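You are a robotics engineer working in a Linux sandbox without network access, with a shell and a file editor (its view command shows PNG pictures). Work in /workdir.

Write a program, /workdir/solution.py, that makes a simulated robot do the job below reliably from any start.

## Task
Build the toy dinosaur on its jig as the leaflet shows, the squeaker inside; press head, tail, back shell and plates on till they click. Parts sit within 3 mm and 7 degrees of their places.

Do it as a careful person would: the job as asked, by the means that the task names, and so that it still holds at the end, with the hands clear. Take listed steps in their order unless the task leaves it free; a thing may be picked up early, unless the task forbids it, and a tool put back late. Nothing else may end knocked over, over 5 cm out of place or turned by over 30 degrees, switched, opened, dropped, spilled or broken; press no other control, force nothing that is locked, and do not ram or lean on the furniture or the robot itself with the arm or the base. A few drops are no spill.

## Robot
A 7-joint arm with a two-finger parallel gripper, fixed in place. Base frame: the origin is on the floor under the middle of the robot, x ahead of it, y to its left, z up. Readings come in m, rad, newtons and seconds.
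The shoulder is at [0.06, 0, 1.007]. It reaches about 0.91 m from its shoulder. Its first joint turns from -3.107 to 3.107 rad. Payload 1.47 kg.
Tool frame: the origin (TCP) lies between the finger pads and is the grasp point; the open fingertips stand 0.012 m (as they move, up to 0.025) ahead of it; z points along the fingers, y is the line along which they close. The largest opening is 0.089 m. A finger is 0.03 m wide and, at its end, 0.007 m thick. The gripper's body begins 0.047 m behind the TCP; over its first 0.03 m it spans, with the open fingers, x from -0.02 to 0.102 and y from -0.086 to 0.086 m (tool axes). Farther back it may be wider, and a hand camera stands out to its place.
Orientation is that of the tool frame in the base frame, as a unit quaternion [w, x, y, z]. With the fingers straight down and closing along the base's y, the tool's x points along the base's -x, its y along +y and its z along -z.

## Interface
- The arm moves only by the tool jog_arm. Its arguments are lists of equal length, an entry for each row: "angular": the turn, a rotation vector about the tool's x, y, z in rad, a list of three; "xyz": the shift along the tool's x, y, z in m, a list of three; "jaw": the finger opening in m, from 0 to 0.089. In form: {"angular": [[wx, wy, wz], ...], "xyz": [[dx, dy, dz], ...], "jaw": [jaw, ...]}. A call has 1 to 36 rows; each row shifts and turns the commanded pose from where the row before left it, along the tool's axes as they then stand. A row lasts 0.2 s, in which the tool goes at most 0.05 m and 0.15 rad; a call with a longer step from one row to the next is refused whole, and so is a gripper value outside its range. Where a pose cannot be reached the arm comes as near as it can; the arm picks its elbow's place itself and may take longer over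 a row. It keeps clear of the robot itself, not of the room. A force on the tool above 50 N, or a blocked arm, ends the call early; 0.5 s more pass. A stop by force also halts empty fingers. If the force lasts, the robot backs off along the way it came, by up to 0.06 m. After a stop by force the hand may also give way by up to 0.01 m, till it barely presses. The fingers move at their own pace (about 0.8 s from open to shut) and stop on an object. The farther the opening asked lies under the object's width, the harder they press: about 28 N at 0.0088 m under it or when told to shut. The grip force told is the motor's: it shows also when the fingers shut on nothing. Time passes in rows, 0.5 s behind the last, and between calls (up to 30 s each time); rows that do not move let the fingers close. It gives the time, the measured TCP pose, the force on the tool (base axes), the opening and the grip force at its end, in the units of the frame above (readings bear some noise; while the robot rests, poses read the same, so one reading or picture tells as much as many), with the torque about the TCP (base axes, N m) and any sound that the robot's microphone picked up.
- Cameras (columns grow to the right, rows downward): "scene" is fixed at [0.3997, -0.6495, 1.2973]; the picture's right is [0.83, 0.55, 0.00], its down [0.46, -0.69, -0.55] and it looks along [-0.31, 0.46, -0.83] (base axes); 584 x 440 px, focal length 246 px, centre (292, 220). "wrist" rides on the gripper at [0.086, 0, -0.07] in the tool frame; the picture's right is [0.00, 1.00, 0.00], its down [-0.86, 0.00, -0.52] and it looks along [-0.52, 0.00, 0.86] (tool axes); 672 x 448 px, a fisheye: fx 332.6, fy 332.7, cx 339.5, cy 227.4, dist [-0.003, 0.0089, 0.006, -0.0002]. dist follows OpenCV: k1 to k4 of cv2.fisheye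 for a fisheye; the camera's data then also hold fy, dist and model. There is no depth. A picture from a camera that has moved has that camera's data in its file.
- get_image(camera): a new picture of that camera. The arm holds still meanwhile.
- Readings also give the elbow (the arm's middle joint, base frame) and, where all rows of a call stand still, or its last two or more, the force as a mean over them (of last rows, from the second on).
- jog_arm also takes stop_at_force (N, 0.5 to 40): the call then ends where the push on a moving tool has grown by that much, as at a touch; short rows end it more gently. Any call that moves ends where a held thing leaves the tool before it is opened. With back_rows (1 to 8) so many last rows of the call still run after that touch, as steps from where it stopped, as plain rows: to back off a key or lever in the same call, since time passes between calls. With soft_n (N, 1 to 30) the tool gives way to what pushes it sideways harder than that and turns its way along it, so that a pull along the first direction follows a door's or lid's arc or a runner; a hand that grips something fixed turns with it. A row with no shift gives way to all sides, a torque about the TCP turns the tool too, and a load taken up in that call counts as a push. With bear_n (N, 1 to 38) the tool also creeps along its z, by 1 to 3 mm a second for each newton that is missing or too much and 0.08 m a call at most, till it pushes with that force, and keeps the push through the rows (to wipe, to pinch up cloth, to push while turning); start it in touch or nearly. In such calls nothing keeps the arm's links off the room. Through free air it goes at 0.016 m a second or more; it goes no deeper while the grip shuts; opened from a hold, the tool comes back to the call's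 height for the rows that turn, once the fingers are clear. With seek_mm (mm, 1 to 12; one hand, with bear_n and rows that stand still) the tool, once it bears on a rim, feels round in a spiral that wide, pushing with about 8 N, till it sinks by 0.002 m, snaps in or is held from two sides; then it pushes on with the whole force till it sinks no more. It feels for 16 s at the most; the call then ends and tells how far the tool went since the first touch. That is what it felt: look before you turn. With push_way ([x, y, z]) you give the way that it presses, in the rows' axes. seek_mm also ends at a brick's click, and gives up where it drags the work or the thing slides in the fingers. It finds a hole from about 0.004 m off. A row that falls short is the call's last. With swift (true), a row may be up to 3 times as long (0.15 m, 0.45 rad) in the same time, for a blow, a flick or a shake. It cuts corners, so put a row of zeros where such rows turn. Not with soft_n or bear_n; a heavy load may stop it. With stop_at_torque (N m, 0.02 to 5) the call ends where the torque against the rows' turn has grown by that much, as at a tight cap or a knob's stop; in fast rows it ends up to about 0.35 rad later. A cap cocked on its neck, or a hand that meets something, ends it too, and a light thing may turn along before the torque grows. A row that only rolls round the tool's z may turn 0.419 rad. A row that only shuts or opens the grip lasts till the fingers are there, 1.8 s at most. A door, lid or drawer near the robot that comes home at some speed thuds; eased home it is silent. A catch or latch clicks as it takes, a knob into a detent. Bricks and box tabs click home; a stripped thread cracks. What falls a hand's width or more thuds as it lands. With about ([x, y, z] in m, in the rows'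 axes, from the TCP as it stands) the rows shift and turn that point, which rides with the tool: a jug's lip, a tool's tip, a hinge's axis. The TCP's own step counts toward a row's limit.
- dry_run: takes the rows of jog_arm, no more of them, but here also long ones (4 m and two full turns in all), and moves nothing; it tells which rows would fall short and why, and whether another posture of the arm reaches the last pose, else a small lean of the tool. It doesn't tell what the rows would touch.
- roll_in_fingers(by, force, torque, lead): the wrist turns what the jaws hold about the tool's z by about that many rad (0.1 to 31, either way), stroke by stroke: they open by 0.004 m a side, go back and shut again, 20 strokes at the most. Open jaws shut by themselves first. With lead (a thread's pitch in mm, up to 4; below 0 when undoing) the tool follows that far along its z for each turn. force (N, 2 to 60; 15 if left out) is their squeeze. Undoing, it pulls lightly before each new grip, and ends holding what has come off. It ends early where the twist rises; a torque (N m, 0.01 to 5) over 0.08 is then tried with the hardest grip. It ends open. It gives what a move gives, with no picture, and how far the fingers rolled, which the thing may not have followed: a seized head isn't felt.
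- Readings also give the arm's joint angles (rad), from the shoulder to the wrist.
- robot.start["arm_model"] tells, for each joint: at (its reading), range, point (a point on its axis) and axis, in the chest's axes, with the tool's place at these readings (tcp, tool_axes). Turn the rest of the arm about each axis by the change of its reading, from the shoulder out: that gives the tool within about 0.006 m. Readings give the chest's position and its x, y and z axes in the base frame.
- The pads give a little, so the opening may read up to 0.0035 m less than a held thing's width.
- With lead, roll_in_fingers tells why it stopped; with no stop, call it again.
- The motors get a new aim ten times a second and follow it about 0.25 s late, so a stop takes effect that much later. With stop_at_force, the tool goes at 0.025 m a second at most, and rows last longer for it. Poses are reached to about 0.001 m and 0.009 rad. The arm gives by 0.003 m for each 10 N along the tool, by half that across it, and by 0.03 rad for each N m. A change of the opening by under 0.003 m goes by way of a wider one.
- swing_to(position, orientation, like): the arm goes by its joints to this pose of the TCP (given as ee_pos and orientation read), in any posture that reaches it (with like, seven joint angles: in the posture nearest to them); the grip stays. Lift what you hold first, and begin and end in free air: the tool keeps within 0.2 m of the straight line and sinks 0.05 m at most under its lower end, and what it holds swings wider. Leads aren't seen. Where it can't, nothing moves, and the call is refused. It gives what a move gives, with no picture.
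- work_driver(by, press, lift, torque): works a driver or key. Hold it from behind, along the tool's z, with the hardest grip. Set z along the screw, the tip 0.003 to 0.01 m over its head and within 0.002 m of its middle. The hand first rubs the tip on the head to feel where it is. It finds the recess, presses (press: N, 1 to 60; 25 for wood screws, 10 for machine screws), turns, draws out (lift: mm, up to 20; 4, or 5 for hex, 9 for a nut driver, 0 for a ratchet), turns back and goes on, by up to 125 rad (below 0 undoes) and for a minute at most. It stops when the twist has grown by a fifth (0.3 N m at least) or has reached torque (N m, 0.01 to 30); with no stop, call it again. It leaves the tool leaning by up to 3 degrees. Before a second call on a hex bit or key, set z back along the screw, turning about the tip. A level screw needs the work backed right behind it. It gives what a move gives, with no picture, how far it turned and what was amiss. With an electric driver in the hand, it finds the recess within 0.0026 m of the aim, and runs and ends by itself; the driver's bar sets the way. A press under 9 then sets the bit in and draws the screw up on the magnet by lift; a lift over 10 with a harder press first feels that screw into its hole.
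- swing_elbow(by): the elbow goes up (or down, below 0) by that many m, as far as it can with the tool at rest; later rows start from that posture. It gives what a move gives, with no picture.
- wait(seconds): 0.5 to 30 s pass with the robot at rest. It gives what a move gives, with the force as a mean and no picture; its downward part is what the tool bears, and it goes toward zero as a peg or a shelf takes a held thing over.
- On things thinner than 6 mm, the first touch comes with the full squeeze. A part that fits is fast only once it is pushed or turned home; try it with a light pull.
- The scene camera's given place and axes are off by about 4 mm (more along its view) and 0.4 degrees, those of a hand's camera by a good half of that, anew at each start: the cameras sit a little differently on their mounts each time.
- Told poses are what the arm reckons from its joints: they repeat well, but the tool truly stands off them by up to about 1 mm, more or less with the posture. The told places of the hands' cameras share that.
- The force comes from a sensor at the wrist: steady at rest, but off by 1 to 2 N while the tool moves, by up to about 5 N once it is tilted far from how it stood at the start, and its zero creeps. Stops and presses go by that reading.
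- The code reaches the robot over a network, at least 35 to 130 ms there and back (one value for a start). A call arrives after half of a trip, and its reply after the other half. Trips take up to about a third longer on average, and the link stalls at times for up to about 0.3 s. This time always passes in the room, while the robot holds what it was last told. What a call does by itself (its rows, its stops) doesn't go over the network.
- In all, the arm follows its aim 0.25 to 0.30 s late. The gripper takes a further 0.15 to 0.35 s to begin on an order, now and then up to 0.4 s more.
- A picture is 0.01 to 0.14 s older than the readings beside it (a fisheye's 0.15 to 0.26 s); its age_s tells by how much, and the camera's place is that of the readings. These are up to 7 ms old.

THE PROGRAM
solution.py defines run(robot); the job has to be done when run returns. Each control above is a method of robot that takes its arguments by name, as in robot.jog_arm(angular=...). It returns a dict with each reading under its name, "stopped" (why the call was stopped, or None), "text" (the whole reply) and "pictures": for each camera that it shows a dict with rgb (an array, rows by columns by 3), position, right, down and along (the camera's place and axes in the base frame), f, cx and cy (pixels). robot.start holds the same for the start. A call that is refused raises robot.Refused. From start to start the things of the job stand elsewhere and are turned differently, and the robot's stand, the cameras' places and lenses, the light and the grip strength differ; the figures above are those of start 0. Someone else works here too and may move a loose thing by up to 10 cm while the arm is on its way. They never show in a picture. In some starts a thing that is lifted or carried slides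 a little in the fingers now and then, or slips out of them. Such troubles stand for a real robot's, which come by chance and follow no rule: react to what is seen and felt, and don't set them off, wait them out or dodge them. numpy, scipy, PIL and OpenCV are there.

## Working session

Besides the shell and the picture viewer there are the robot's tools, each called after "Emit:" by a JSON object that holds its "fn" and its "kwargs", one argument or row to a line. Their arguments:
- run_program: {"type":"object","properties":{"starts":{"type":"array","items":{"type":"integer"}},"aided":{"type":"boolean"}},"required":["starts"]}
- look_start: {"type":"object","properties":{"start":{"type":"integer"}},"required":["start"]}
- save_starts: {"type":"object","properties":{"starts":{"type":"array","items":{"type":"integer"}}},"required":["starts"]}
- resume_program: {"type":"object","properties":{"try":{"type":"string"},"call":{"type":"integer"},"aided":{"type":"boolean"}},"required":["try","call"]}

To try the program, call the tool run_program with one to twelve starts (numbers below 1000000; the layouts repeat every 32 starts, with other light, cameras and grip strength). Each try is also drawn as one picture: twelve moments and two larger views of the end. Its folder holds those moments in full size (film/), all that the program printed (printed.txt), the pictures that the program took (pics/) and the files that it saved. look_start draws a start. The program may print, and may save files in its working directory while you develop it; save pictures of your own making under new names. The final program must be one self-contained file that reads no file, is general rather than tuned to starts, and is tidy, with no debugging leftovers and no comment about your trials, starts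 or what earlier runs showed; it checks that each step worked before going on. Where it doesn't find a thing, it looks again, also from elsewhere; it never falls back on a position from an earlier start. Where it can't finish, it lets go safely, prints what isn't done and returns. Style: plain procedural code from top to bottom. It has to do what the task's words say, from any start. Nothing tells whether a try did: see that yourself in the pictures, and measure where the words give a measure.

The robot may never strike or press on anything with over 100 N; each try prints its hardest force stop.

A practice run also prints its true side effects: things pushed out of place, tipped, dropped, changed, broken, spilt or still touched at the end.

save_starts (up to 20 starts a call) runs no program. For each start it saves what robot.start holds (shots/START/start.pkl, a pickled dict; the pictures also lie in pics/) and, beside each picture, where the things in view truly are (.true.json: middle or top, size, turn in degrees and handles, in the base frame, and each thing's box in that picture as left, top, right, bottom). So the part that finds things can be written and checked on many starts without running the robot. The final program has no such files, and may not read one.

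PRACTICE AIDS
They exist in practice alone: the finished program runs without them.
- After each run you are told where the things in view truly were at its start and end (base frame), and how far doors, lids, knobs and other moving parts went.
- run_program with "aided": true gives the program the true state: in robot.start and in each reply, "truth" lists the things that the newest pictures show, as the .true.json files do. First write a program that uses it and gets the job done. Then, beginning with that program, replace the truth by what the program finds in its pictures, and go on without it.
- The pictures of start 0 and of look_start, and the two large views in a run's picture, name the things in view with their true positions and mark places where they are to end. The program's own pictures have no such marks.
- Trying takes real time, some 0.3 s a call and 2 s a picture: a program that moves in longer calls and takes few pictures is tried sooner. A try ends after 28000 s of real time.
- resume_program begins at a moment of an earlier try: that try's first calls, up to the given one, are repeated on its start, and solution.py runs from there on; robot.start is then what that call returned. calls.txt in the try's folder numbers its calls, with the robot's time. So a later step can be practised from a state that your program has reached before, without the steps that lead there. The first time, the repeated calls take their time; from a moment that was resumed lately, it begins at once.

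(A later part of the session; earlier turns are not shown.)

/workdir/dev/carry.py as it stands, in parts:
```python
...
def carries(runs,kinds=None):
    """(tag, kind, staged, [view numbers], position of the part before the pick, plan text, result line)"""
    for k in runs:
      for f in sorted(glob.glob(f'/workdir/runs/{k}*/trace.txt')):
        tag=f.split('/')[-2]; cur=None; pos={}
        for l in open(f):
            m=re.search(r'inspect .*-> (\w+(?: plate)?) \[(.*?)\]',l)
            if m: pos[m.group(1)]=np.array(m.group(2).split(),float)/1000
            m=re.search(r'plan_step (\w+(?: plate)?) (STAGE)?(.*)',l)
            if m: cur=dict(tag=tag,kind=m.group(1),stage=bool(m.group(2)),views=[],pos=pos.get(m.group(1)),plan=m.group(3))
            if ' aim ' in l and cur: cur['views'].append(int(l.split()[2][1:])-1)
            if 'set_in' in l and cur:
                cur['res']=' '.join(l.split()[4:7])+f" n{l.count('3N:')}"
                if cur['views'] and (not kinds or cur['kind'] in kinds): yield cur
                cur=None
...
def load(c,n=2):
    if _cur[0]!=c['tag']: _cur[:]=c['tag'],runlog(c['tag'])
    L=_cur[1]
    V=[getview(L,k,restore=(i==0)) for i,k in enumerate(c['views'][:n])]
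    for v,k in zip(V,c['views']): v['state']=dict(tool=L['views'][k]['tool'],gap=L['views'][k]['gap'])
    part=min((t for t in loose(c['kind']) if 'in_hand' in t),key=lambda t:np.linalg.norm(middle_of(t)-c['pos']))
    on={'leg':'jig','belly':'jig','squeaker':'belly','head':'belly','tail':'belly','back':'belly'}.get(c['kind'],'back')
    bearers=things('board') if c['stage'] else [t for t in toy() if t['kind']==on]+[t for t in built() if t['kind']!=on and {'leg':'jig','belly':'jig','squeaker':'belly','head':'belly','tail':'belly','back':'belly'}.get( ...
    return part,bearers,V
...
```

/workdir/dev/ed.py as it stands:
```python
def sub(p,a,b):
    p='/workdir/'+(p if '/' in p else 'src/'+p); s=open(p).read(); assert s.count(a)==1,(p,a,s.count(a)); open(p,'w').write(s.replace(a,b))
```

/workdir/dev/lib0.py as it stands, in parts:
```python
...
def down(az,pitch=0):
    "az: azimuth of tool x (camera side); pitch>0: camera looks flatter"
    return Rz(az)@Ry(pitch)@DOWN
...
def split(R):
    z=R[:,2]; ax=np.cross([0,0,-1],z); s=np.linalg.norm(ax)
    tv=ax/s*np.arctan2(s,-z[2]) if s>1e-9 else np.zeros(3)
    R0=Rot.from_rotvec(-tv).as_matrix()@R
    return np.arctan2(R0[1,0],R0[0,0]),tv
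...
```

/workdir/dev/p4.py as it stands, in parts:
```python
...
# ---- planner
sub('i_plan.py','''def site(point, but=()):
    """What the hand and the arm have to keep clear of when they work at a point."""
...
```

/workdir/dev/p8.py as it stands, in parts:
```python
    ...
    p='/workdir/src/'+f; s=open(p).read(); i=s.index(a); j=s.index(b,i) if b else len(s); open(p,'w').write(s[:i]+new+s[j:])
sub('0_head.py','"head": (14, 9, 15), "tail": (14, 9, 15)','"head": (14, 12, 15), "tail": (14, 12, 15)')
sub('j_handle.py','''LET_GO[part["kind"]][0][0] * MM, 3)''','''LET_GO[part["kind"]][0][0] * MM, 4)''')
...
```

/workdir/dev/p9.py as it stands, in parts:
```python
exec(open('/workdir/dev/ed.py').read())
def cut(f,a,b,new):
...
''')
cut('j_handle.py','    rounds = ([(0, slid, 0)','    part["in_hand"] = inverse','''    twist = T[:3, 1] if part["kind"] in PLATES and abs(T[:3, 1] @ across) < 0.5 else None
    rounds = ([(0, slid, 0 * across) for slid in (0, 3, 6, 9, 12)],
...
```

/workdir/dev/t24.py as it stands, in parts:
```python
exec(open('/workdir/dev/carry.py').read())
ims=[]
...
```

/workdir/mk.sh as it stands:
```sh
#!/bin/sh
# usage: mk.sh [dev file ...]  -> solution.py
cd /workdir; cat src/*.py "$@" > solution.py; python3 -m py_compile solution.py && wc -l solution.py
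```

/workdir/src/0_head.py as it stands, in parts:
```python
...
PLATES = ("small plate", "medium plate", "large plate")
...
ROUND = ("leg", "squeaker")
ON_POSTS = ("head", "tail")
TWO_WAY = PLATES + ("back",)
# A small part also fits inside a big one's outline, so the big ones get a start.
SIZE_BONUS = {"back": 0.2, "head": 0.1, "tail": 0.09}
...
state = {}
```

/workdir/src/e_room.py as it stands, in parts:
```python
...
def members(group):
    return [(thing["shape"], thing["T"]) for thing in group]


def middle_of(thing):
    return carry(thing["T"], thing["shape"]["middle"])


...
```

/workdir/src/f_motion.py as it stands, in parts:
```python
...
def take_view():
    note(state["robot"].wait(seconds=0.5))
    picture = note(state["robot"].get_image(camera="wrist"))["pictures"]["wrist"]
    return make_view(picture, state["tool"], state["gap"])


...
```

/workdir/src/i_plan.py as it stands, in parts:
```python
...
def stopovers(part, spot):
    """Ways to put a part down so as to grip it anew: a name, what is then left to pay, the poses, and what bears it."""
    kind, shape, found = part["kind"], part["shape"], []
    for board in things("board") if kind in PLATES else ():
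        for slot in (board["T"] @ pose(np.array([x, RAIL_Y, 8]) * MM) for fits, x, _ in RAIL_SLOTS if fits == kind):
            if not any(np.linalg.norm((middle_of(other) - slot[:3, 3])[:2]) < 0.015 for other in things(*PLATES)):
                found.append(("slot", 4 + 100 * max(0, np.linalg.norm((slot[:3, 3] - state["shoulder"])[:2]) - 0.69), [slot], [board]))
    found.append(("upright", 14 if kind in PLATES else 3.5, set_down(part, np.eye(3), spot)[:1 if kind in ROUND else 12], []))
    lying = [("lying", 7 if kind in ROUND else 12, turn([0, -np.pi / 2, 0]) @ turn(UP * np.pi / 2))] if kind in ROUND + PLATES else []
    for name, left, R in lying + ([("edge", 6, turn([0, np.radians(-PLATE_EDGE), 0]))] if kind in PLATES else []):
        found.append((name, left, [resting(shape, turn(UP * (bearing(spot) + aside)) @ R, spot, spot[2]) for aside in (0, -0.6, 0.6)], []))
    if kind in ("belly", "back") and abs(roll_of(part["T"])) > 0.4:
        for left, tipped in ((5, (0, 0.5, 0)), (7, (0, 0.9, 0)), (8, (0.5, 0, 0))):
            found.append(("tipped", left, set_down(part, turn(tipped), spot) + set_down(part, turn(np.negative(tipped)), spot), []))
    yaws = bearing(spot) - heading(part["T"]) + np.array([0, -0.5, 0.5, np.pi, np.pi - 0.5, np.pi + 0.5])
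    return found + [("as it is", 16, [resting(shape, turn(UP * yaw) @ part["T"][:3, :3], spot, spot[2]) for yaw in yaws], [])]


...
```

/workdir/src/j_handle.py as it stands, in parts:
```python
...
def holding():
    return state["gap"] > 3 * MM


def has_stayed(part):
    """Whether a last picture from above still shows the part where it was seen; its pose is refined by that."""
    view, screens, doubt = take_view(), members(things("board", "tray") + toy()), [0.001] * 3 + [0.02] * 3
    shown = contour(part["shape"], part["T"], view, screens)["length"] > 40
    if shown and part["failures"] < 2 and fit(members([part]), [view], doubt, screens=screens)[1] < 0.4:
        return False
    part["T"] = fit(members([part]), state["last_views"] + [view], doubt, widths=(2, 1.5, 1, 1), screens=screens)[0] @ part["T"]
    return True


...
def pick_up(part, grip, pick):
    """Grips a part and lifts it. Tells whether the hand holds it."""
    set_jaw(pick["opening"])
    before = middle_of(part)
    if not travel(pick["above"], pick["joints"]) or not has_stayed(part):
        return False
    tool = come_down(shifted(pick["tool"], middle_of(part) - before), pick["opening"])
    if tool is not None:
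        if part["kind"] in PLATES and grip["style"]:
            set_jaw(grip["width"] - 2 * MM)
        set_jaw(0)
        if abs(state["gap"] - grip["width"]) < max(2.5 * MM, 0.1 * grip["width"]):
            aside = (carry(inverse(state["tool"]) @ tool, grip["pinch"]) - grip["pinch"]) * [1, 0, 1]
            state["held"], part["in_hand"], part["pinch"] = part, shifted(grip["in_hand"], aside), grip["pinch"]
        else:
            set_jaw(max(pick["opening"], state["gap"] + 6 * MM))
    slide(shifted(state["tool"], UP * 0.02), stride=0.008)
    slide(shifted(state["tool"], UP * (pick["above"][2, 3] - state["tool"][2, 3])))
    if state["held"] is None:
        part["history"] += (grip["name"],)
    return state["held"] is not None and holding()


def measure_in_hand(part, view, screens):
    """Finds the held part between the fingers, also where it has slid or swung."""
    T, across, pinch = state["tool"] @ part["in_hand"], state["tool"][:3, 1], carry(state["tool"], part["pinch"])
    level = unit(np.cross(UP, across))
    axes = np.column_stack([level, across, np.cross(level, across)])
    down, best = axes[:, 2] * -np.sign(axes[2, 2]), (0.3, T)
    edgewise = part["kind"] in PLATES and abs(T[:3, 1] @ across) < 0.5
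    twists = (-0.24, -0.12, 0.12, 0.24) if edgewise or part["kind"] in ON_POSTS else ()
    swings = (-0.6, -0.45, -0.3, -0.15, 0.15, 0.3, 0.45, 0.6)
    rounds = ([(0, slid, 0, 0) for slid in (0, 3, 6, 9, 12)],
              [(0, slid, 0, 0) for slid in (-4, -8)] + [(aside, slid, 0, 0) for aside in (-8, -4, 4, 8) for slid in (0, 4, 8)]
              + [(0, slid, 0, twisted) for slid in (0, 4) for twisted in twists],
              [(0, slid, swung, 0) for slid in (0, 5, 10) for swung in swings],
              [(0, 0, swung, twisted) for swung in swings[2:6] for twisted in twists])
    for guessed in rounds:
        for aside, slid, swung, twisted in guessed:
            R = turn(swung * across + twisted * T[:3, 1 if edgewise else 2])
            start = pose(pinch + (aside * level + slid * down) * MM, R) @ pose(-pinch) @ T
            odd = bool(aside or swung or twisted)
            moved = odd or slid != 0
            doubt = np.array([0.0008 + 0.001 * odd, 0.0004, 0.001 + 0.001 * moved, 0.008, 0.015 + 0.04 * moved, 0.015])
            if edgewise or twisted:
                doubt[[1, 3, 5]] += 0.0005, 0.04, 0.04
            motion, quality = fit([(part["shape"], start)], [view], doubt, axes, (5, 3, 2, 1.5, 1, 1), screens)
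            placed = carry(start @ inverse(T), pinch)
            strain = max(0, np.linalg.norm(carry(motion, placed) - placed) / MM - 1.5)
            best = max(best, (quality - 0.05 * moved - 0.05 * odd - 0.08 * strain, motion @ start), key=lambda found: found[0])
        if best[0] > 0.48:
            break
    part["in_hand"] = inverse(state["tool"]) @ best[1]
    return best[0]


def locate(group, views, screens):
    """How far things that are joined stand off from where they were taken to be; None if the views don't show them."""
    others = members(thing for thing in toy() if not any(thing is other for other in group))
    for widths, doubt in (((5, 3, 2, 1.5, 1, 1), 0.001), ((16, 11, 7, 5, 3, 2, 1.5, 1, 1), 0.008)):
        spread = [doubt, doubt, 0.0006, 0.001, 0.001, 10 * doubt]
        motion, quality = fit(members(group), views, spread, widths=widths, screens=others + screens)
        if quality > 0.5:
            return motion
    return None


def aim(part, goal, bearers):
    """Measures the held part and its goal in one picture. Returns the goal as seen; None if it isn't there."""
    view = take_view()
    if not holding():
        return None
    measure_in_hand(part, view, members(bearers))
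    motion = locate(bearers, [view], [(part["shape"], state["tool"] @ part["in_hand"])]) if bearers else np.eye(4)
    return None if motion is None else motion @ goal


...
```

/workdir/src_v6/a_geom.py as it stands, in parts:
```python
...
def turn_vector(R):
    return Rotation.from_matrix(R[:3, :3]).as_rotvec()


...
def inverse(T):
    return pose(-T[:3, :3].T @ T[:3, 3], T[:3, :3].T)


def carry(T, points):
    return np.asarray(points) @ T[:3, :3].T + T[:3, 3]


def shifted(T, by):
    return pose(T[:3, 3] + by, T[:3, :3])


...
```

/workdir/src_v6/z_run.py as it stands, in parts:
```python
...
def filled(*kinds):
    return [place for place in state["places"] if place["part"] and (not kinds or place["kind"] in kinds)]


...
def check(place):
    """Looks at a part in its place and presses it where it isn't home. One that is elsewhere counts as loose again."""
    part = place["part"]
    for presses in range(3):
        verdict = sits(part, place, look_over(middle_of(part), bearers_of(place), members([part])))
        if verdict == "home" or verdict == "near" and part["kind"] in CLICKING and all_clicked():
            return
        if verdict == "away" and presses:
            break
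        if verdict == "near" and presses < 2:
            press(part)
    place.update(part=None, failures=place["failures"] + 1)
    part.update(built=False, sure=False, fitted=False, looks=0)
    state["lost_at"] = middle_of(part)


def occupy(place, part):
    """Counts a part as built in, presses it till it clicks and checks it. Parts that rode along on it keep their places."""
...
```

```bash
cd /workdir && cat > /tmp/e2.py <<'E'
exec(open('/workdir/dev/ed.py').read())
sub('0_head.py','ON_POSTS = ("head", "tail")\n','ON_POSTS = ("head", "tail")\nSHELLS = ("belly", "back")\n')
sub('i_plan.py','if kind in ("belly", "back") and abs','if kind in SHELLS and abs')
sub('j_handle.py','''    """Finds the held part between the fingers, also where it has slid or swung."""
''','''    """Finds the held part between the fingers, also where it has slid, swung or twisted. Tells whether it was found."""
''')
sub('j_handle.py','''    down, best = axes[:, 2] * -np.sign(axes[2, 2]), (0.3, T)
    edgewise = part["kind"] in PLATES and abs(T[:3, 1] @ across) < 0.5
    twists = (-0.24, -0.12, 0.12, 0.24) if edgewise or part["kind"] in ON_POSTS else ()
''','''    kind, down, best = part["kind"], axes[:, 2] * -np.sign(axes[2, 2]), (0.3, T)
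    edgewise = kind in PLATES and abs(T[:3, 1] @ across) < 0.5
    twists = (-0.24, -0.12, 0.12, 0.24) if edgewise or kind in ON_POSTS + SHELLS else ()
    twist_axis = T[:3, 1 if edgewise else 0 if kind in SHELLS else 2]
''')
sub('j_handle.py','twisted * T[:3, 1 if edgewise else 2])','twisted * twist_axis)')
sub('j_handle.py','''            best = max(best, (quality - 0.05 * moved - 0.05 * odd - 0.08 * strain, motion @ start), key=lambda found: found[0])
        if best[0] > 0.48:
''','''            unlikely = 0.05 * moved + 0.05 * odd + 0.1 * (kind in PLATES and slid != 0) + 0.08 * strain
            best = max(best, (quality - unlikely, motion @ start), key=lambda found: found[0])
        if best[0] > (0.56 if kind == "back" else 0.48):
''')
E
python3 /tmp/e2.py && cat > dev/t28.py <<'E'
exec(open('/workdir/dev/carry.py').read())
new=measure_in_hand
src=open('/workdir/src_v6/j_handle.py').read(); a=src.index('def measure_in_hand'); exec(src[a:src.index('def locate')]); old=measure_in_hand
kinds=tuple(sys.argv[3].replace('_',' ').split(','))
C=list(carries(sys.argv[2].split(','),kinds)); tags=sorted({c['tag'] for c in C}); n=0
for c in C:
    if tags.index(c['tag'])%2!=int(sys.argv[1]): continue
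    try: part,b,V=load(c)
    except ValueError: continue
    prior=part['in_hand']; res=[]
    for f in (old,new):
        part['in_hand']=prior; out=[]
        for v in V:
            state.update(v['state']); q=f(part,v,members(b)); d=part['in_hand']@inverse(prior); m=carry(prior,part['shape']['middle'])
            out.append((q,(carry(d,m)-m)*1000,np.degrees(turn_vector(d))))
        res.append(out)
    n+=1
    if any(np.linalg.norm(a[1]-b_[1])>0.7 or np.linalg.norm(a[2]-b_[2])>2 for a,b_ in zip(*res)):
        print(c['tag'],c['kind'],c['res'],c['plan'].split(')')[1])
        for r in res: print('    ',*[f"q{q:.2f} {t.round(1)} {w.round(0)}" for q,t,w in r],flush=True)
print(n,'carries')
E
export OMP_NUM_THREADS=1; (timeout 560 python3 dev/t28.py 0 026,034,035,037,038,040 back,belly > /tmp/o0 2>&1 & timeout 560 python3 dev/t28.py 1 026,034,035,037,038,040 back,belly > /tmp/o1 2>&1; wait); cat /tmp/o0 /tmp/o1
```

```text
040_start445 back FAILED short 13.4 n11  y0 s0 d4 t17/0 m7
     q0.51 [-0.   0.2 -0.6] [ 1. -0. -0.] q0.49 [ 0.1  0.4 -1. ] [ 1. -0. -0.]
     q0.64 [ 0.3  2.  -0.8] [11.  0.  1.] q0.73 [ 0.4  2.1 -1.1] [11.  0.  1.]
57 carries
51 carries
```

```bash
cd /workdir && export OMP_NUM_THREADS=1; K=small_plate,medium_plate,large_plate; (timeout 570 python3 dev/t28.py 0 032,034,037,038,039,040 $K > /tmp/o0 2>&1 & timeout 570 python3 dev/t28.py 1 032,034,037,038,039,040 $K > /tmp/o1 2>&1; wait); cat /tmp/o0 /tmp/o1
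```

```text
032_start236 small plate ok short 3.6 n1  y0 s0 d5 t15/15 m7
     q0.70 [-0.2  0.  -3.4] [ 2. -0. -1.] q0.72 [-0.6  0.1 -3.1] [ 2. -0. -1.]
     q0.65 [-2.7  0.1 -0.7] [ 2. -0. -1.] q0.75 [-2.5  0.2 -0.8] [ 2.  0. -1.]
032_start254 medium plate ok short 12.5 n7  y0 s-6 d3 t48/90 m5
     q0.58 [-2.8  0.  -0.9] [-0.  0. -0.] q0.69 [-2.6  0.  -1.7] [ 0. -0. -1.]
     q0.56 [-1.9  0.1 -1.5] [ 0.  0. -0.] q0.67 [-2.1  0.  -2.2] [ 0. -0. -1.]
034_start335 large plate ok short -7.9 n1  y0 s-6 d6 t0/0 m7
     q0.51 [0.5 0.7 6.5] [-1.  1.  3.] q0.51 [0.1 0.8 7.2] [-1.  0.  2.]
     q0.49 [ 0.3  0.7 -0.1] [-0. -0.  1.] q0.66 [ 0.2  0.9 -0.5] [ 1. -0.  2.]
039_start435 small plate ok short 0.0 n1  y0 s-8 d5 t0/0 m7
     q0.50 [ 0.3 -0.4  9.8] [ 1.  8. -0.] q0.48 [ 0.1 -0.4 10.5] [ 0.  6. -1.]
     q0.53 [-3.4  0.9  0.6] [1. 1. 0.] q0.59 [-2.9  1.2  0.8] [-0.  1.  0.]
040_start447 medium plate ok short -0.2 n1  y0 s-8 d3 t45/45 m7
     q0.71 [-2.  -0.6  2.7] [-1. -4. -0.] q0.73 [-1.6 -0.8  2.7] [-1. -4.  0.]
     q0.71 [-0.7 -0.7  1.4] [-1. -2. -0.] q0.73 [-0.8 -0.9  2. ] [-0. -2.  0.]
120 carries
032_start238 medium plate ok short 2.8 n1  y2.5 s-12 d2 t60/30 m7
     q0.81 [ 0.6 -0.7  1.8] [ 16.   6. -14.] q0.83 [ 0.2 -1.2  1.7] [ 16.   6. -15.]
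     q0.80 [ 0.8 -0.8  1.4] [ 15.   3. -15.] q0.85 [ 0.4 -1.2  1.4] [ 16.   5. -15.]
032_start246 large plate ok short 0.3 n2  y0 s-6 d9 t1/0 m7
     q0.45 [-0.5  0.4 12.9] [-2. -0.  0.] q0.54 [-0.   0.7 11.6] [-1. -0.  0.]
     q0.44 [-0.3 -0.2  1. ] [  0. -34.  -0.] q0.50 [-0.1 -0.1  1.7] [  0. -33.  -0.]
034_start337 small plate ok short 0.8 n1  y0 s8 d5 t15/15 m7
     q0.69 [-0.3  0.6  2. ] [ 1.  1. -1.] q0.74 [0.1 0.9 1.4] [ 1.  1. -1.]
     q0.68 [0.6 0.7 0.6] [ 1.  1. -1.] q0.73 [0.8 0.9 0.5] [ 1.  1. -1.]
037_start403 small plate ok short 0.1 n1  y0 s-8 d5 t0/0 m7
     q0.56 [0.3 0.4 0.9] [-1.  1. -0.] q0.72 [0.5 0.5 0.7] [-2.  1. -0.]
     q0.54 [ 0.9  0.1 -0. ] [-0.  1. -0.] q0.73 [1.  0.4 0.2] [-1.  1. -0.]
038_start430 medium plate ok short 0.4 n1  y0 s-6 d7 t15/15 m7
     q0.72 [ 0.7  0.3 -0.5] [-1. -0. -0.] q0.48 [ 1.   0.3 -0.5] [-0. -0. -2.]
     q0.72 [ 0.7  0.3 -0.5] [-1. -0. -0.] q0.46 [ 2.6  0.1 -3. ] [-1.  0. -1.]
038_start436 large plate ok short -7.1 n2  y0 s-10 d9 t30/0 m7
     q0.51 [ 0.2 -0.5  0.4] [ 0. -1. -1.] q0.54 [ 0.3 -0.6  8.3] [ 1. -1.  1.]
     q0.51 [ 0.2 -0.5  0.4] [ 0. -1. -1.] q0.54 [ 0.4 -0.8  0.6] [-0. -1.  0.]
038_start436 large plate ok short -8.4 n1  y0 s-6 d9 t0/0 m7
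     q0.59 [-0.4 -0.6 -0.8] [-0. -1.  1.] q0.58 [-0.4 -0.3  7. ] [-0. -2.  2.]
     q0.59 [-0.4 -0.6 -0.8] [-0. -1.  1.] q0.56 [-0.1 -0.6 -1.4] [0. 0. 1.]
040_start445 medium plate ok short 1.2 n1  y2.5 s-12 d2 t60/30 m7
     q0.70 [1.5 0.3 1.5] [10.  4. -7.] q0.78 [1.7 0.4 1.1] [10.  4. -8.]
     q0.66 [1.6 0.3 1.2] [10.  2. -7.] q0.78 [1.9 0.4 0.9] [10.  3. -8.]
114 carries
```

```bash
cd /workdir && cat > /tmp/e3.py <<'E'
exec(open('/workdir/dev/ed.py').read())
sub('j_handle.py','''            unlikely = 0.05 * moved + 0.05 * odd + 0.1 * (kind in PLATES and slid != 0) + 0.08 * strain
''','''            sunk = abs((carry(motion, placed) - pinch) @ down) / MM if kind in PLATES and narrowed(part) < MM else 0
            unlikely = 0.05 * moved + 0.05 * odd + 0.08 * strain + 0.03 * max(0, sunk - 2.5)
''')
sub('j_handle.py','''def has_stayed(part):
''','''def narrowed(part):
    """How far the fingers have closed since they gripped the part, as they do where it slides down."""
    return part["gripped"] - state["gap"]


def has_stayed(part):
''')
sub('j_handle.py','''            state["held"], part["in_hand"], part["pinch"] = part, shifted(grip["in_hand"], aside), grip["pinch"]
''','''            state["held"] = part
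            part.update(in_hand=shifted(grip["in_hand"], aside), pinch=grip["pinch"], gripped=state["gap"])
''')
sub('j_handle.py','''    part["in_hand"] = inverse(state["tool"]) @ best[1]
    return best[0]
''','''    part["in_hand"] = inverse(state["tool"]) @ best[1]
    return best[0]
''')
sub('j_handle.py','swung or twisted. Tells whether it was found."""','swung or twisted. Returns how well it fits there."""')
sub('j_handle.py','''    """Measures the held part and its goal in one picture. Returns the goal as seen; None if it isn't there."""
    view = take_view()
    if not holding():
        return None
    measure_in_hand(part, view, members(bearers))
    motion = locate(bearers, [view], [(part["shape"], state["tool"] @ part["in_hand"])]) if bearers else np.eye(4)
    return None if motion is None else motion @ goal
''','''    """Measures the held part and its goal in one picture. Returns the goal as seen; None if either isn't where it should be.

    The jig stands fast, so its known place will do for a part that has hidden it before.
    """
    view = take_view()
    if not holding():
        return None
    found = measure_in_hand(part, view, members(bearers)) > 0.4
    if not bearers:
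        return goal
    if not found and narrowed(part) > 2.5 * MM:
        return None
    motion = locate(bearers, [view], [(part["shape"], state["tool"] @ part["in_hand"])])
    if motion is None:
        return goal if bearers[0]["kind"] == "jig" and "hid the jig" in part["history"] else None
    return motion @ goal
''')
E
python3 /tmp/e3.py; grep -n "history" src/*.py | cut -c1-160
```

```text
src/e_room.py:7:            "likeness": {kind: quality}, "fitted": False, "looks": 0, "failures": 0, "history": ()}
src/h_parts.py:238:                part.update({key: thing[key] for key in ("looks", "history", "failures")})
src/i_plan.py:37:                extra = 0.7 * (tilt / 45) ** 2 + 1.5 * part["history"].count(name)
src/i_plan.py:260:            left += 8 * part["history"].count(name) + rank + 30 * (name == "as it is" and np.linalg.norm(spot - middle_of(part)) < 0.07)
src/i_plan.py:269:    may_stroke = part["history"][-3:] != ("stroke",) * 3
src/j_handle.py:61:        part["history"] += (grip["name"],)
src/j_handle.py:127:        return goal if bearers[0]["kind"] == "jig" and "hid the jig" in part["history"] else None
src/j_handle.py:236:    part.update(sure=False, fitted=False, looks=0, failures=0, history=part["history"] + ("stroke",))
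src/z_run.py:213:            part.update(history=part["history"] + (plan["stop"],), failures=-1, looks=0)
```

```bash
cd /workdir && cat > /tmp/e4.py <<'E'
exec(open('/workdir/dev/ed.py').read())
sub('j_handle.py','''Returns the goal as seen; None if either isn't where it should be.

    The jig stands fast, so its known place will do for a part that has hidden it before.
''','''Returns the goal as seen; None if either isn't where it should be.

    A belly shell that already has its head or tail on may hide the jig; the jig's known place has to do then.
''')
sub('j_handle.py','''"jig" and "hid the jig" in part["history"] else None''','''"jig" and filled(*ON_POSTS) else None''')
sub('z_run.py','''    state["lost_at"] = middle_of(part)


def occupy''','''    state.update(lost_at=middle_of(part), upset=True)


def occupy''')
sub('dev/carry.py',"    on={'leg'","    part.setdefault('gripped',c['g0'])\n    on={'leg'")
sub('dev/carry.py',"            if ' aim ' in l","            m=re.search(r'pick_up True gap ([\\d.]+)',l)\n            if m and cur: cur['g0']=float(m.group(1))/1000\n            if ' aim ' in l")
E
python3 /tmp/e4.py; export OMP_NUM_THREADS=1; K=small_plate,medium_plate,large_plate; (timeout 570 python3 dev/t28.py 0 032,034,037,038,039,040 $K > /tmp/o0 2>&1 & timeout 570 python3 dev/t28.py 1 032,034,037,038,039,040 $K > /tmp/o1 2>&1; wait); cat /tmp/o0 /tmp/o1
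```

```text
034_start335 large plate ok short -7.9 n1  y0 s-6 d6 t0/0 m7
     q0.51 [0.5 0.7 6.5] [-1.  1.  3.] q0.51 [0.1 0.8 7.2] [-1.  0.  2.]
     q0.49 [ 0.3  0.7 -0.1] [-0. -0.  1.] q0.66 [ 0.2  0.9 -0.5] [ 1. -0.  2.]
039_start435 small plate ok short 0.0 n1  y0 s-8 d5 t0/0 m7
     q0.50 [ 0.3 -0.4  9.8] [ 1.  8. -0.] q0.48 [ 0.1 -0.4 10.5] [ 0.  6. -1.]
     q0.53 [-3.4  0.9  0.6] [1. 1. 0.] q0.59 [-2.9  1.2  0.8] [-0.  1.  0.]
040_start447 medium plate ok short -0.2 n1  y0 s-8 d3 t45/45 m7
     q0.71 [-2.  -0.6  2.7] [-1. -4. -0.] q0.73 [-1.6 -0.8  2.7] [-1. -4.  0.]
     q0.71 [-0.7 -0.7  1.4] [-1. -2. -0.] q0.73 [-0.8 -0.9  2. ] [-0. -2.  0.]
120 carries
038_start436 large plate ok short -7.1 n2  y0 s-10 d9 t30/0 m7
     q0.51 [ 0.2 -0.5  0.4] [ 0. -1. -1.] q0.54 [ 0.3 -0.6  8.3] [ 1. -1.  1.]
     q0.51 [ 0.2 -0.5  0.4] [ 0. -1. -1.] q0.54 [ 0.4 -0.8  0.6] [-0. -1.  0.]
038_start436 large plate ok short -8.4 n1  y0 s-6 d9 t0/0 m7
     q0.59 [-0.4 -0.6 -0.8] [-0. -1.  1.] q0.58 [-0.4 -0.3  7. ] [-0. -2.  2.]
     q0.59 [-0.4 -0.6 -0.8] [-0. -1.  1.] q0.56 [-0.1 -0.6 -1.4] [0. 0. 1.]
114 carries
```

```bash
cd /workdir && ./mk.sh dev/trace.py && awk 'length>140' src/*.py | head; python3 -m pyflakes solution.py 2>/dev/null | head
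```

```text
2354 solution.py
```

Emit:
{"fn": "run_program", "kwargs": {
  "starts": [437,446,435,445],
  "aided": true
}}

```text
start 437: the program ran to its end; ended at 954 s after 618 calls; force stops 0; side effects: none; picture: runs/041_start437/film.png
truly, at the start (base frame, m): figure jig middle [0.461, 0.177, 0.75], turned -118.0 degrees; cream belly shell middle [0.144, 0.416, 0.762], turned 41.0 degrees; dinosaur leg middle [0.561, 0.318, 0.754], turned 38.0 degrees; dinosaur leg middle [0.587, 0.066, 0.76], turned -17.0 degrees; dinosaur leg middle [0.758, 0.133, 0.754], turned 85.0 degrees; dinosaur leg middle [0.726, -0.112, 0.754], turned 55.0 degrees; black squeaker middle [0.695, 0.282, 0.752], turned -158.0 degrees; dinosaur head middle [0.499, 0.457, 0.755], turned -47.0 degrees; dinosaur tail middle [0.354, 0.337, 0.759], turned -46.0 degrees; teal back shell middle [0.253, 0.454, 0.765], turned 132.0 degrees; small red back plate middle [0.644, 0.043, 0.76], turned -165.0 degrees; medium red back plate middle [0.576, 0.129, 0.758], turned 137.0 degrees; large red back plate middle [0.723, 0.08, 0.769], turned -45.0 degrees; medium red back plate middle [0.922, 0.112, 0.758], turned -101.0 degrees; small red back plate middle [0.793, 0.077, 0.754], turned 143.0 degrees; tray of dinosaur shells middle [0.288, 0.414, 0.747], turned -48.0 degrees
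truly, at the end (base frame, m): figure jig middle [0.461, 0.177, 0.75], turned -118.0 degrees; cream belly shell middle [0.461, 0.177, 0.791], turned -118.0 degrees; dinosaur leg middle [0.462, 0.138, 0.768], turned 23.0 degrees; dinosaur head middle [0.495, 0.241, 0.809], turned -118.0 degrees; dinosaur tail middle [0.426, 0.111, 0.809], turned -118.0 degrees; teal back shell middle [0.461, 0.177, 0.824], turned 62.0 degrees; small red back plate middle [0.441, 0.138, 0.847], turned -119.0 degrees; medium red back plate middle [0.45, 0.157, 0.853], turned 63.0 degrees; large red back plate middle [0.461, 0.177, 0.856], turned -118.0 degrees; medium red back plate middle [0.472, 0.198, 0.853], turned -117.0 degrees; small red back plate middle [0.482, 0.216, 0.847], turned -118.0 degrees
The dinosaur is built.

start 446: the program ran to its end; ended at 1098 s after 763 calls; force stops 0; side effects: none; picture: runs/041_start446/film.png
truly, at the start (base frame, m): figure jig middle [0.375, -0.074, 0.75], turned 86.0 degrees; cream belly shell middle [0.405, 0.193, 0.763], turned -130.0 degrees; dinosaur leg middle [0.498, -0.519, 0.754], turned 30.0 degrees; dinosaur leg middle [0.452, -0.45, 0.76], turned 175.0 degrees; dinosaur leg middle [0.556, -0.115, 0.754], turned 93.0 degrees; dinosaur leg middle [0.403, -0.21, 0.754], turned -66.0 degrees; black squeaker middle [0.332, -0.361, 0.752], turned -37.0 degrees; dinosaur head middle [0.598, -0.033, 0.755], turned 64.0 degrees; dinosaur tail middle [0.476, 0.071, 0.759], turned -160.0 degrees; teal back shell middle [0.653, 0.243, 0.761], turned 110.0 degrees; small red back plate middle [0.581, -0.201, 0.754], turned 108.0 degrees; medium red back plate middle [0.62, -0.146, 0.758], turned -99.0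 degrees; large red back plate middle [0.518, -0.355, 0.769], turned -90.0 degrees; medium red back plate middle [0.436, -0.585, 0.758], turned -137.0 degrees; small red back plate middle [0.477, -0.414, 0.76], turned 104.0 degrees; tray of dinosaur shells middle [0.454, 0.195, 0.747], turned -90.0 degrees
truly, at the end (base frame, m): figure jig middle [0.375, -0.074, 0.75], turned 86.0 degrees; cream belly shell middle [0.375, -0.074, 0.791], turned 86.0 degrees; dinosaur leg middle [0.388, -0.109, 0.768], turned 59.0 degrees; dinosaur leg middle [0.359, -0.039, 0.768], turned 109.0 degrees; dinosaur leg middle [0.397, -0.042, 0.768], turned -44.0 degrees; dinosaur head middle [0.369, -0.147, 0.809], turned 85.0 degrees; dinosaur tail middle [0.381, 0.0, 0.809], turned 85.0 degrees; teal back shell middle [0.375, -0.075, 0.824], turned 85.0 degrees; small red back plate middle [0.372, -0.118, 0.847], turned -94.0 degrees; medium red back plate middle [0.377, -0.052, 0.853], turned 85.0 degrees; large red back plate middle [0.375, -0.075, 0.856], turned 85.0 degrees; medium red back plate middle [0.373, -0.098, 0.853], turned 87.0 degrees; small red back plate middle [0.379, -0.031, 0.847], turned 84.0 degrees; dinosaur leaflet middle [0.788, -0.131, 0.873], turned -84.0 degrees; white parts board middle [0.46, -0.355, 0.749], turned -90.0 degrees
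The medium plate has slipped out of the fingers.
The medium plate has slipped out of the fingers.
The medium plate has slipped out of the fingers.
The dinosaur is built.

start 435: the program ran to its end; ended at 947 s after 602 calls; force stops 0; side effects: none; picture: runs/041_start435/film.png
truly, at the start (base frame, m): figure jig middle [0.46, -0.095, 0.75], turned -90.0 degrees; cream belly shell middle [0.406, 0.188, 0.763], turned -90.0 degrees; dinosaur leg middle [0.498, -0.598, 0.754], turned -70.0 degrees; dinosaur leg middle [0.483, -0.502, 0.754], turned 145.0 degrees; dinosaur leg middle [0.641, -0.247, 0.754], turned -108.0 degrees; dinosaur leg middle [0.645, -0.508, 0.754], turned -91.0 degrees; black squeaker middle [0.575, -0.043, 0.752], turned -131.0 degrees; dinosaur head middle [0.342, -0.169, 0.755], turned 46.0 degrees; dinosaur tail middle [0.398, 0.29, 0.759], turned -174.0 degrees; teal back shell middle [0.501, 0.257, 0.765], turned -92.0 degrees; small red back plate middle [0.487, -0.238, 0.754], turned 135.0 degrees; medium red back plate middle [0.638, -0.172, 0.758], turned 161.0 degrees; large red back plate middle [0.518, -0.355, 0.769], turned -90.0 degrees; medium red back plate middle [0.538, -0.527, 0.758], turned -88.0 degrees; small red back plate middle [0.593, -0.5, 0.754], turned -122.0 degrees; tray of dinosaur shells middle [0.46, 0.192, 0.747], turned -89.0 degrees
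truly, at the end (base frame, m): figure jig middle [0.46, -0.095, 0.75], turned -90.0 degrees; cream belly shell middle [0.46, -0.095, 0.791], turned -90.0 degrees; dinosaur leg middle [0.441, -0.128, 0.768], turned -158.0 degrees; dinosaur head middle [0.46, -0.022, 0.809], turned -89.0 degrees; dinosaur tail middle [0.46, -0.17, 0.809], turned -90.0 degrees; teal back shell middle [0.46, -0.094, 0.824], turned 90.0 degrees; small red back plate middle [0.46, -0.05, 0.847], turned 91.0 degrees; medium red back plate middle [0.46, -0.071, 0.853], turned 90.0 degrees; large red back plate middle [0.46, -0.094, 0.856], turned -91.0 degrees; medium red back plate middle [0.46, -0.117, 0.853], turned 91.0 degrees; small red back plate middle [0.46, -0.138, 0.847], turned 89.0 degrees; dinosaur leaflet middle [0.776, -0.109, 0.873], turned -91.0 degrees; white parts board middle [0.461, -0.355, 0.749], turned -90.0 degrees
The dinosaur is built.

start 445: the program ran to its end; ended at 1039 s after 704 calls; force stops 0; side effects: none; picture: runs/041_start445/film.png
truly, at the start (base frame, m): figure jig middle [0.525, -0.266, 0.75], turned -171.0 degrees; cream belly shell middle [0.394, 0.253, 0.763], turned -102.0 degrees; dinosaur leg middle [0.381, -0.537, 0.76], turned -21.0 degrees; dinosaur leg middle [0.351, -0.456, 0.754], turned 16.0 degrees; dinosaur leg middle [0.4, -0.448, 0.76], turned 138.0 degrees; dinosaur leg middle [0.576, -0.682, 0.754], turned 131.0 degrees; black squeaker middle [0.295, -0.241, 0.752], turned -126.0 degrees; dinosaur head middle [0.537, 0.105, 0.759], turned 67.0 degrees; dinosaur tail middle [0.308, 0.008, 0.755], turned -4.0 degrees; teal back shell middle [0.505, 0.23, 0.766], turned -175.0 degrees; small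 red back plate middle [0.35, -0.251, 0.754], turned 80.0 degrees; medium red back plate middle [0.571, -0.336, 0.745], turned -96.0 degrees; large red back plate middle [0.518, -0.455, 0.769], turned -90.0 degrees; medium red back plate middle [0.583, -0.43, 0.758], turned 24.0 degrees; small red back plate middle [0.66, -0.595, 0.754], turned 109.0 degrees; dinosaur leaflet middle [0.751, -0.202, 0.873], turned -88.0 degrees
truly, at the end (base frame, m): figure jig middle [0.525, -0.266, 0.75], turned -171.0 degrees; cream belly shell middle [0.525, -0.266, 0.791], turned -172.0 degrees; dinosaur leg middle [0.557, -0.246, 0.768], turned 54.0 degrees; dinosaur leg middle [0.489, -0.252, 0.768], turned 137.0 degrees; dinosaur head middle [0.597, -0.255, 0.809], turned -171.0 degrees; dinosaur tail middle [0.451, -0.277, 0.809], turned -172.0 degrees; teal back shell middle [0.525, -0.266, 0.824], turned -172.0 degrees; small red back plate middle [0.482, -0.272, 0.847], turned -172.0 degrees; medium red back plate middle [0.503, -0.269, 0.853], turned -172.0 degrees; large red back plate middle [0.525, -0.266, 0.856], turned -172.0 degrees; medium red back plate middle [0.548, -0.263, 0.853], turned -172.0 degrees; small red back plate middle [0.569, -0.26, 0.847], turned 8.0 degrees; dinosaur leaflet middle [0.751, -0.202, 0.873], turned -88.0 degrees; white parts board middle [0.46, -0.455, 0.749], turned -90.0 degrees
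The dinosaur is built.
```

```bash
cd /workdir && cp -r src src_v7 && grep -E "FAILED|BLOCKED|pop|LOST|away|near|NOROUTE|NO VIEW|NONE|END" runs/041*/trace.txt | cut -c6-190; grep -h "set_in" runs/041*/trace.txt | awk '{n=gsub(/3N:/,"");c[n]++} END{for(k in c)print k,c[k]}'
```

```text
041_start435/trace.txt:947s c601 v118 END cpu 221.048339134 MB 353 []
041_start437/trace.txt:929s c598 v115 locate FAILED back
041_start437/trace.txt:954s c617 v119 END cpu 189.707354327 MB 351 [('medium plate', 0.25)]
041_start445/trace.txt:1039s c703 v131 END cpu 221.3006127 MB 351 [('head', 0.25), ('medium plate', 0.5), ('small plate', 0.25)]
041_start446/trace.txt:734s c516 v100 travel FAILED miss 1.0 goal [ 372.1 -108.5  948.3] j [-0.3 -0.5  0.   2.5  0.   1.1 -1.8] at [-0.3 -0.5 -0.   2.5 -0.   1.1 -1.8]
041_start446/trace.txt:735s c517 v100 give_up LOST medium plate
041_start446/trace.txt:764s c542 v108 sits small plate near [ 1.8 -0.3  0. ] -2.5 cs0.90
041_start446/trace.txt:892s c622 v119 travel FAILED miss 217.9 goal [ 540.6 -281.2  837. ] j [-0.4  0.9  0.   1.1 -0.2  1.6 -0.4] at [-0.9  0.7 -0.   1.9 -1.8 -1.   0.5]
041_start446/trace.txt:893s c623 v119 give_up LOST medium plate
041_start446/trace.txt:960s c664 v128 travel FAILED miss 277.5 goal [ 497.1 -281.2  837. ] j [-0.6  0.2  0.   2.3  1.   0.3  1.6] at [-0.7  0.3 -0.   2.1  0.8  1.  -0.5]
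041_start446/trace.txt:961s c665 v128 give_up LOST medium plate
041_start446/trace.txt:1098s c763 v150 END cpu 203.253652616 MB 356 [('medium plate', 3.5)]
0 8
1 49
2 2
```

```bash
cd /workdir && tail -22 runs/041_start437/trace.txt | cut -c1-200; grep -h -A4 "plan_step.* plate c" runs/041*/trace.txt | grep -E "plan_step|aim" | cut -c1-150 | head -70
```

```text
871s c561 v108 aim hand q0.83 [ 0.5  0.  -0.3] [0.3 0.5 0.7] truth [-0.9 -1.  -0.3] L0 goal [-0.2 -0.1  0.3]
875s c563 v108 HEARD snap
875s c563 v108 set_in ok short 0.8 F[-0.2, -0.7, -1.9] 3N:14.0
886s c573 v110 sits medium plate home [-0.7  0.4  0.5] 0.0 cs0.92
894s c579 v112 inspect small [792.9  76.2 754.3] r0.07 -> small plate [792.2  76.  754.4] q0.82 L0 h144 views 2 truth [-0.8 -1.   0.4] L0
894s c579 v112 plan_step small plate c2.0(p0.2 q0.7) y0 s10 d5 t15/15 m7
905s c583 v113 has_stayed True [-0.   0.5 -1.1]
911s c586 v113 come_down floor 0.0 miss [0.5 0.6 0.4]
914s c589 v113 pick_up True gap 9.9/10.0
923s c594 v114 aim hand q0.78 [ 0.5  0.4 -0. ] [-0.1  1.4 -1. ] truth [-0.4 -0.2 -1.1] L0 goal [-0.5 -0.5  0.2]
929s c598 v115 locate FAILED back
929s c598 v115 aim hand q0.76 [ 0.3 -0.1 -0.4] [0.1 0.7 0. ] truth [-0.2 -0.7 -0.3] L2 goal None
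933s c600 v115 HEARD snap
933s c600 v115 set_in ok short 0.7 F[-0.1, -0.3, 0.1] 3N:14.4
945s c610 v117 sits small plate home [-1.2  0.9  0.3] -0.6 cs0.93
952s c616 v119 sits back home [0.5 0.7 0.5] 0.4 cs0.85
952s c616 v119 sits small plate home [-0.4  0.1  1.1] -2.2 cs0.94
952s c616 v119 sits medium plate home [-0.4 -0.5  0.8] 1.1 cs0.89
952s c616 v119 sits large plate home [-0.2 -0.6  0.3] -0.1 cs0.86
952s c616 v119 sits medium plate home [ 0.6 -0.2  0.8] 0.8 cs0.90
952s c616 v119 sits small plate home [0.1 0.1 0.5] 0.9 cs0.96
954s c617 v119 END cpu 189.707354327 MB 351 [('medium plate', 0.25)]
637s c401 v80 plan_step small plate c2.7(p2.1 q0.3) y0 s0 d5 t30/30 m7
676s c417 v82 aim hand q0.72 [ 0.3 -0.7 -0.5] [ 0.3  1.6 -0.3] truth [ 0.7 -1.6 -0.1] L1 goal [-0.4  0.  -0.1]
680s c421 v83 aim hand q0.74 [ 0.3 -0.3 -0.6] [-0.2  0.2 -0.7] truth [ 1.2 -1.6 -0.2] L1 goal [-0.3  0.2  0.2]
706s c441 v87 plan_step medium plate c1.2(p0.2 q0.3) y0 s8 d7 t15/15 m7
729s c455 v89 aim hand q0.66 [ 1.4 -0.8  0.5] [-0.3  1.5  0.9] truth [ 1.6 -0.7  0.4] L1 goal [ 0.3 -0.1 -0. ]
734s c459 v90 aim hand q0.71 [ 0.5 -0.5 -0. ] [-0.1  0.5 -0. ] truth [ 1.8 -1.   0.2] L1 goal [0.3 0.2 0.5]
785s c489 v97 plan_step large plate c1.2(p0.0 q0.0) y0 s8 d6 t0/0 m7
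808s c503 v99 aim hand q0.75 [-0.5 -0.7 -1.1] [-1.6 -0.8 -0.6] truth [ 1.4 -1.   0.3] L2 goal [ 0.4 -0.5 -0.1]
813s c507 v100 aim hand q0.71 [ 0.3 -0.4 -0.3] [-0.4  0.  -0.4] truth [ 1.9 -1.2 -0.1] L1 goal [0.2 0.2 0.3]
837s c526 v104 plan_step medium plate c1.7(p0.1 q0.5) y0 s10 d7 t15/15 m7
861s c540 v106 aim hand q0.75 [-0.  -0.7 -0.5] [ 0.2 -0.4 -0.7] truth [ 2.  -1.4  1.5] L0 goal [ 0.5 -0.4  0. ]
868s c544 v107 aim hand q0.71 [ 0.1 -0.3 -0.6] [-0.2 -0.   0.2] truth [ 1.4 -1.1  1.6] L0 goal [0.2 0.1 0.4]
889s c562 v111 plan_step small plate c1.9(p0.1 q0.2) y0 s12 d5 t15/15 m7
918s c578 v113 aim hand q0.74 [-0.1 -1.1 -0.4] [0.4 0.9 0.6] truth [ 2.  -1.4 -0.1] L0 goal [ 0.8 -0.7  0. ]
924s c582 v114 aim hand q0.70 [ 0.1 -0.2 -0.3] [ 0.1 -0.1  0. ] truth [ 1.9 -1.7  0.3] L1 goal [ 0.4 -0.   0.3]
630s c400 v79 plan_step small plate c0.3(p0.1 q0.1) y0 s0 d5 t15/15 m7
649s c414 v81 aim hand q0.60 [-0.9 -0.5  0.3] [ 0.3  0.8 -0.1] truth [-1.  -1.2 -1. ] L0 goal [0.4 0.2 0.1]
654s c418 v82 aim hand q0.63 [-0.7  0.1  0.5] [ 0.5  0.8 -0.4] truth [-0.9 -2.  -2.4] L1 goal [ 0.4 -0.2  0.1]
676s c436 v86 plan_step medium plate c0.8(p0.1 q0.1) y0 s8 d7 t0/0 m7
699s c450 v88 aim hand q0.83 [0.9 0.3 0.1] [0.4 0.5 0.1] truth [-0.9 -0.5 -0.6] L1 goal [-0.1 -0.2 -0.2]
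704s c454 v89 aim hand q0.83 [ 0.7  0.1 -0.5] [ 0.2 -0.1  0.1] truth [-0.3 -0.6  0.7] L0 goal [-0.   0.   0.2]
727s c472 v93 plan_step large plate c0.9(p0.2 q0.1) y0 s8 d9 t0/0 m7
752s c486 v95 aim hand q0.84 [ 0.6  0.3 -0.5] [ 1.6  0.5 -0. ] truth [-0.2 -0.1 -0.8] L2 goal [ 0.  -0.3 -0.2]
757s c490 v96 aim hand q0.80 [ 0.7  0.3 -0.4] [-0.2 -0.2  0. ] truth [-0.2 -0.8 -0.3] L1 goal [0.1 0.3 0.4]
843s c543 v105 plan_step medium plate c1.5(p0.0 q0.3) y0 s8 d5 t0/0 m7
865s c557 v107 aim hand q0.82 [ 0.8  0.3 -0.2] [ 1.4  0.3 -0.5] truth [-0.4 -0.9 -0.1] L2 goal [-0.3 -0.4 -0.1]
871s c561 v108 aim hand q0.83 [ 0.5  0.  -0.3] [0.3 0.5 0.7] truth [-0.9 -1.  -0.3] L0 goal [-0.2 -0.1  0.3]
894s c579 v112 plan_step small plate c2.0(p0.2 q0.7) y0 s10 d5 t15/15 m7
923s c594 v114 aim hand q0.78 [ 0.5  0.4 -0. ] [-0.1  1.4 -1. ] truth [-0.4 -0.2 -1.1] L0 goal [-0.5 -0.5  0.2]
640s c419 v82 plan_step small plate c0.4(p0.1 q0.2) y0 s0 d5 t15/15 m7
662s c435 v84 aim hand q0.71 [-0.3  0.2 -0.9] [ 0.4 -0.4  0.1] truth [-0.8  0.1  1.9] L1 goal [ 0.4 -0.5  0.1]
666s c439 v85 aim hand q0.68 [ 0.  -0.1 -0.5] [0.2 0.4 0.3] truth [-0.5 -0.1  2.3] L0 goal [ 0.1 -0.6  0.1]
792s c526 v98 plan_step medium plate c1.6(p0.4 q0.1) y0 s8 d5 t0/0 m7
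818s c541 v100 aim hand q0.80 [ 0.1  0.8 -0.7] [ 1.9  0.  -0.2] truth [-0.2  1.5  0.1] L2 goal [-0.   0.5 -0.2]
845s c563 v105 plan_step large plate c0.9(p0.1 q0.1) y0 s8 d9 t0/0 m7
867s c577 v107 aim hand q0.75 [ 0.7  0.9 -0.2] [1.5 0.3 0.3] truth [-0.1  1.   0.6] L1 goal [-0.4  0.3 -0.4]
872s c581 v108 aim hand q0.74 [ 0.3  0.1 -0.8] [ 0.3 -0.2  0.4] truth [-0.2  1.6  0.5] L0 goal [0.  0.4 0.1]
893s c599 v112 plan_step medium plate c1.2(p0.1 q0.5) y0 s8 d7 t0/0 m7
916s c613 v114 aim hand q0.81 [ 0.7  0.9 -0.1] [0.3 0.  0.3] truth [-0.6  1.5  0.7] L0 goal [-0.3  0.5 -0. ]
922s c617 v115 aim hand q0.78 [ 0.4  0.4 -0.7] [ 0.  -0.3 -0.3] truth [-0.3  1.7  0.7] L0 goal [-0.2  0.6  0.1]
991s c666 v124 plan_step small plate c2.4(p0.1 q0.3) y0 s10 d2 t2/0 m7
1010s c680 v126 aim hand q0.78 [ 0.2  0.9 -0.6] [ 1.3 -0.1 -0.4] truth [ 0.4  0.8 -0. ] L2 goal [-0.2  0.6  0.1]
1015s c684 v127 aim hand q0.72 [ 0.7  0.2 -0.5] [ 0.3  0.  -0.2] truth [-0.7  1.6  0.4] L1 goal [-0.   0.7  0.4]
553s c391 v78 plan_step small plate c0.3(p0.1 q0.1) y0 s0 d5 t15/15 m7
574s c405 v80 aim hand q0.54 [-1.3  0.9  0.7] [ 0.9  1.4 -0.8] truth [-0.7  0.1 -3.1] L3 goal [-0.3 -0.2 -0.1]
603s c428 v85 plan_step medium plate c0.9(p0.1 q0.2) y0 s8 d7 t0/0 m7
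626s c442 v87 aim hand q0.77 [-1.2 -0.4 -0.7] [ 0.1 -0.7 -0.2] truth [-0.2  0.4 -0.5] L0 goal [ 0.4  0.3 -0.4]
631s c446 v88 aim hand q0.74 [ 0.4 -0.2 -0.6] [ 0.   0.9 -0.5] truth [-0.2  0.5  0.1] L1 goal [ 0.3 -0.1  0. ]
654s c465 v92 plan_step large plate c1.4(p0.1 q0.1) y0 s8 d6 t0/0 m7
681s c479 v94 aim hand q0.59 [-1.  -0.5 -1.8] [ 1.6 -0.1 -0.3] truth [ 0.2 -0.2 -0.5] L2 goal [ 0.1  0.4 -0.2]
686s c483 v95 aim hand q0.68 [ 0.5 -0.  -1. ] [-0.1  0.1  0.3] truth [-0.7 -0.1  0.3] L1 goal [ 0.1 -0.1  0.2]
710s c502 v99 plan_step medium plate c1.3(p0.1 q0.2) y0 s10 d7 t0/0 m7
992s c690 v136 plan_step medium plate c5.9(p0.7 q1.6) y0 s-12 d3 t45/30 m7
1022s c704 v138 aim hand q0.66 [1.1 0.8 0.3] [-0.2  0.7  0.2] truth [-0.4 -0.8 -1. ] L1 goal [ 0.   0.4 -0. ]
1028s c708 v139 aim hand q0.60 [ 0.4  0.3 -0.4] [0.6 0.4 1.1] truth [-0.8 -1.6 -1. ] L0 goal [-0.2  0.9  0.7]
1049s c726 v143 plan_step small plate c1.3(p0.0 q0.2) y0 s10 d5 t0/0 m7
1070s c740 v145 aim hand q0.68 [-0.5 -0.6 -1.3] [1.  0.1 0. ] truth [-0.4 -0.9  0.5] L1 goal [0.  0.1 0. ]
1076s c744 v146 aim hand q0.69 [ 0.3 -0.1 -0.4] [ 0.1 -0.   0.1] truth [-0.5  0.1  0.6] L0 goal [-0.  -0.   0.5]
```

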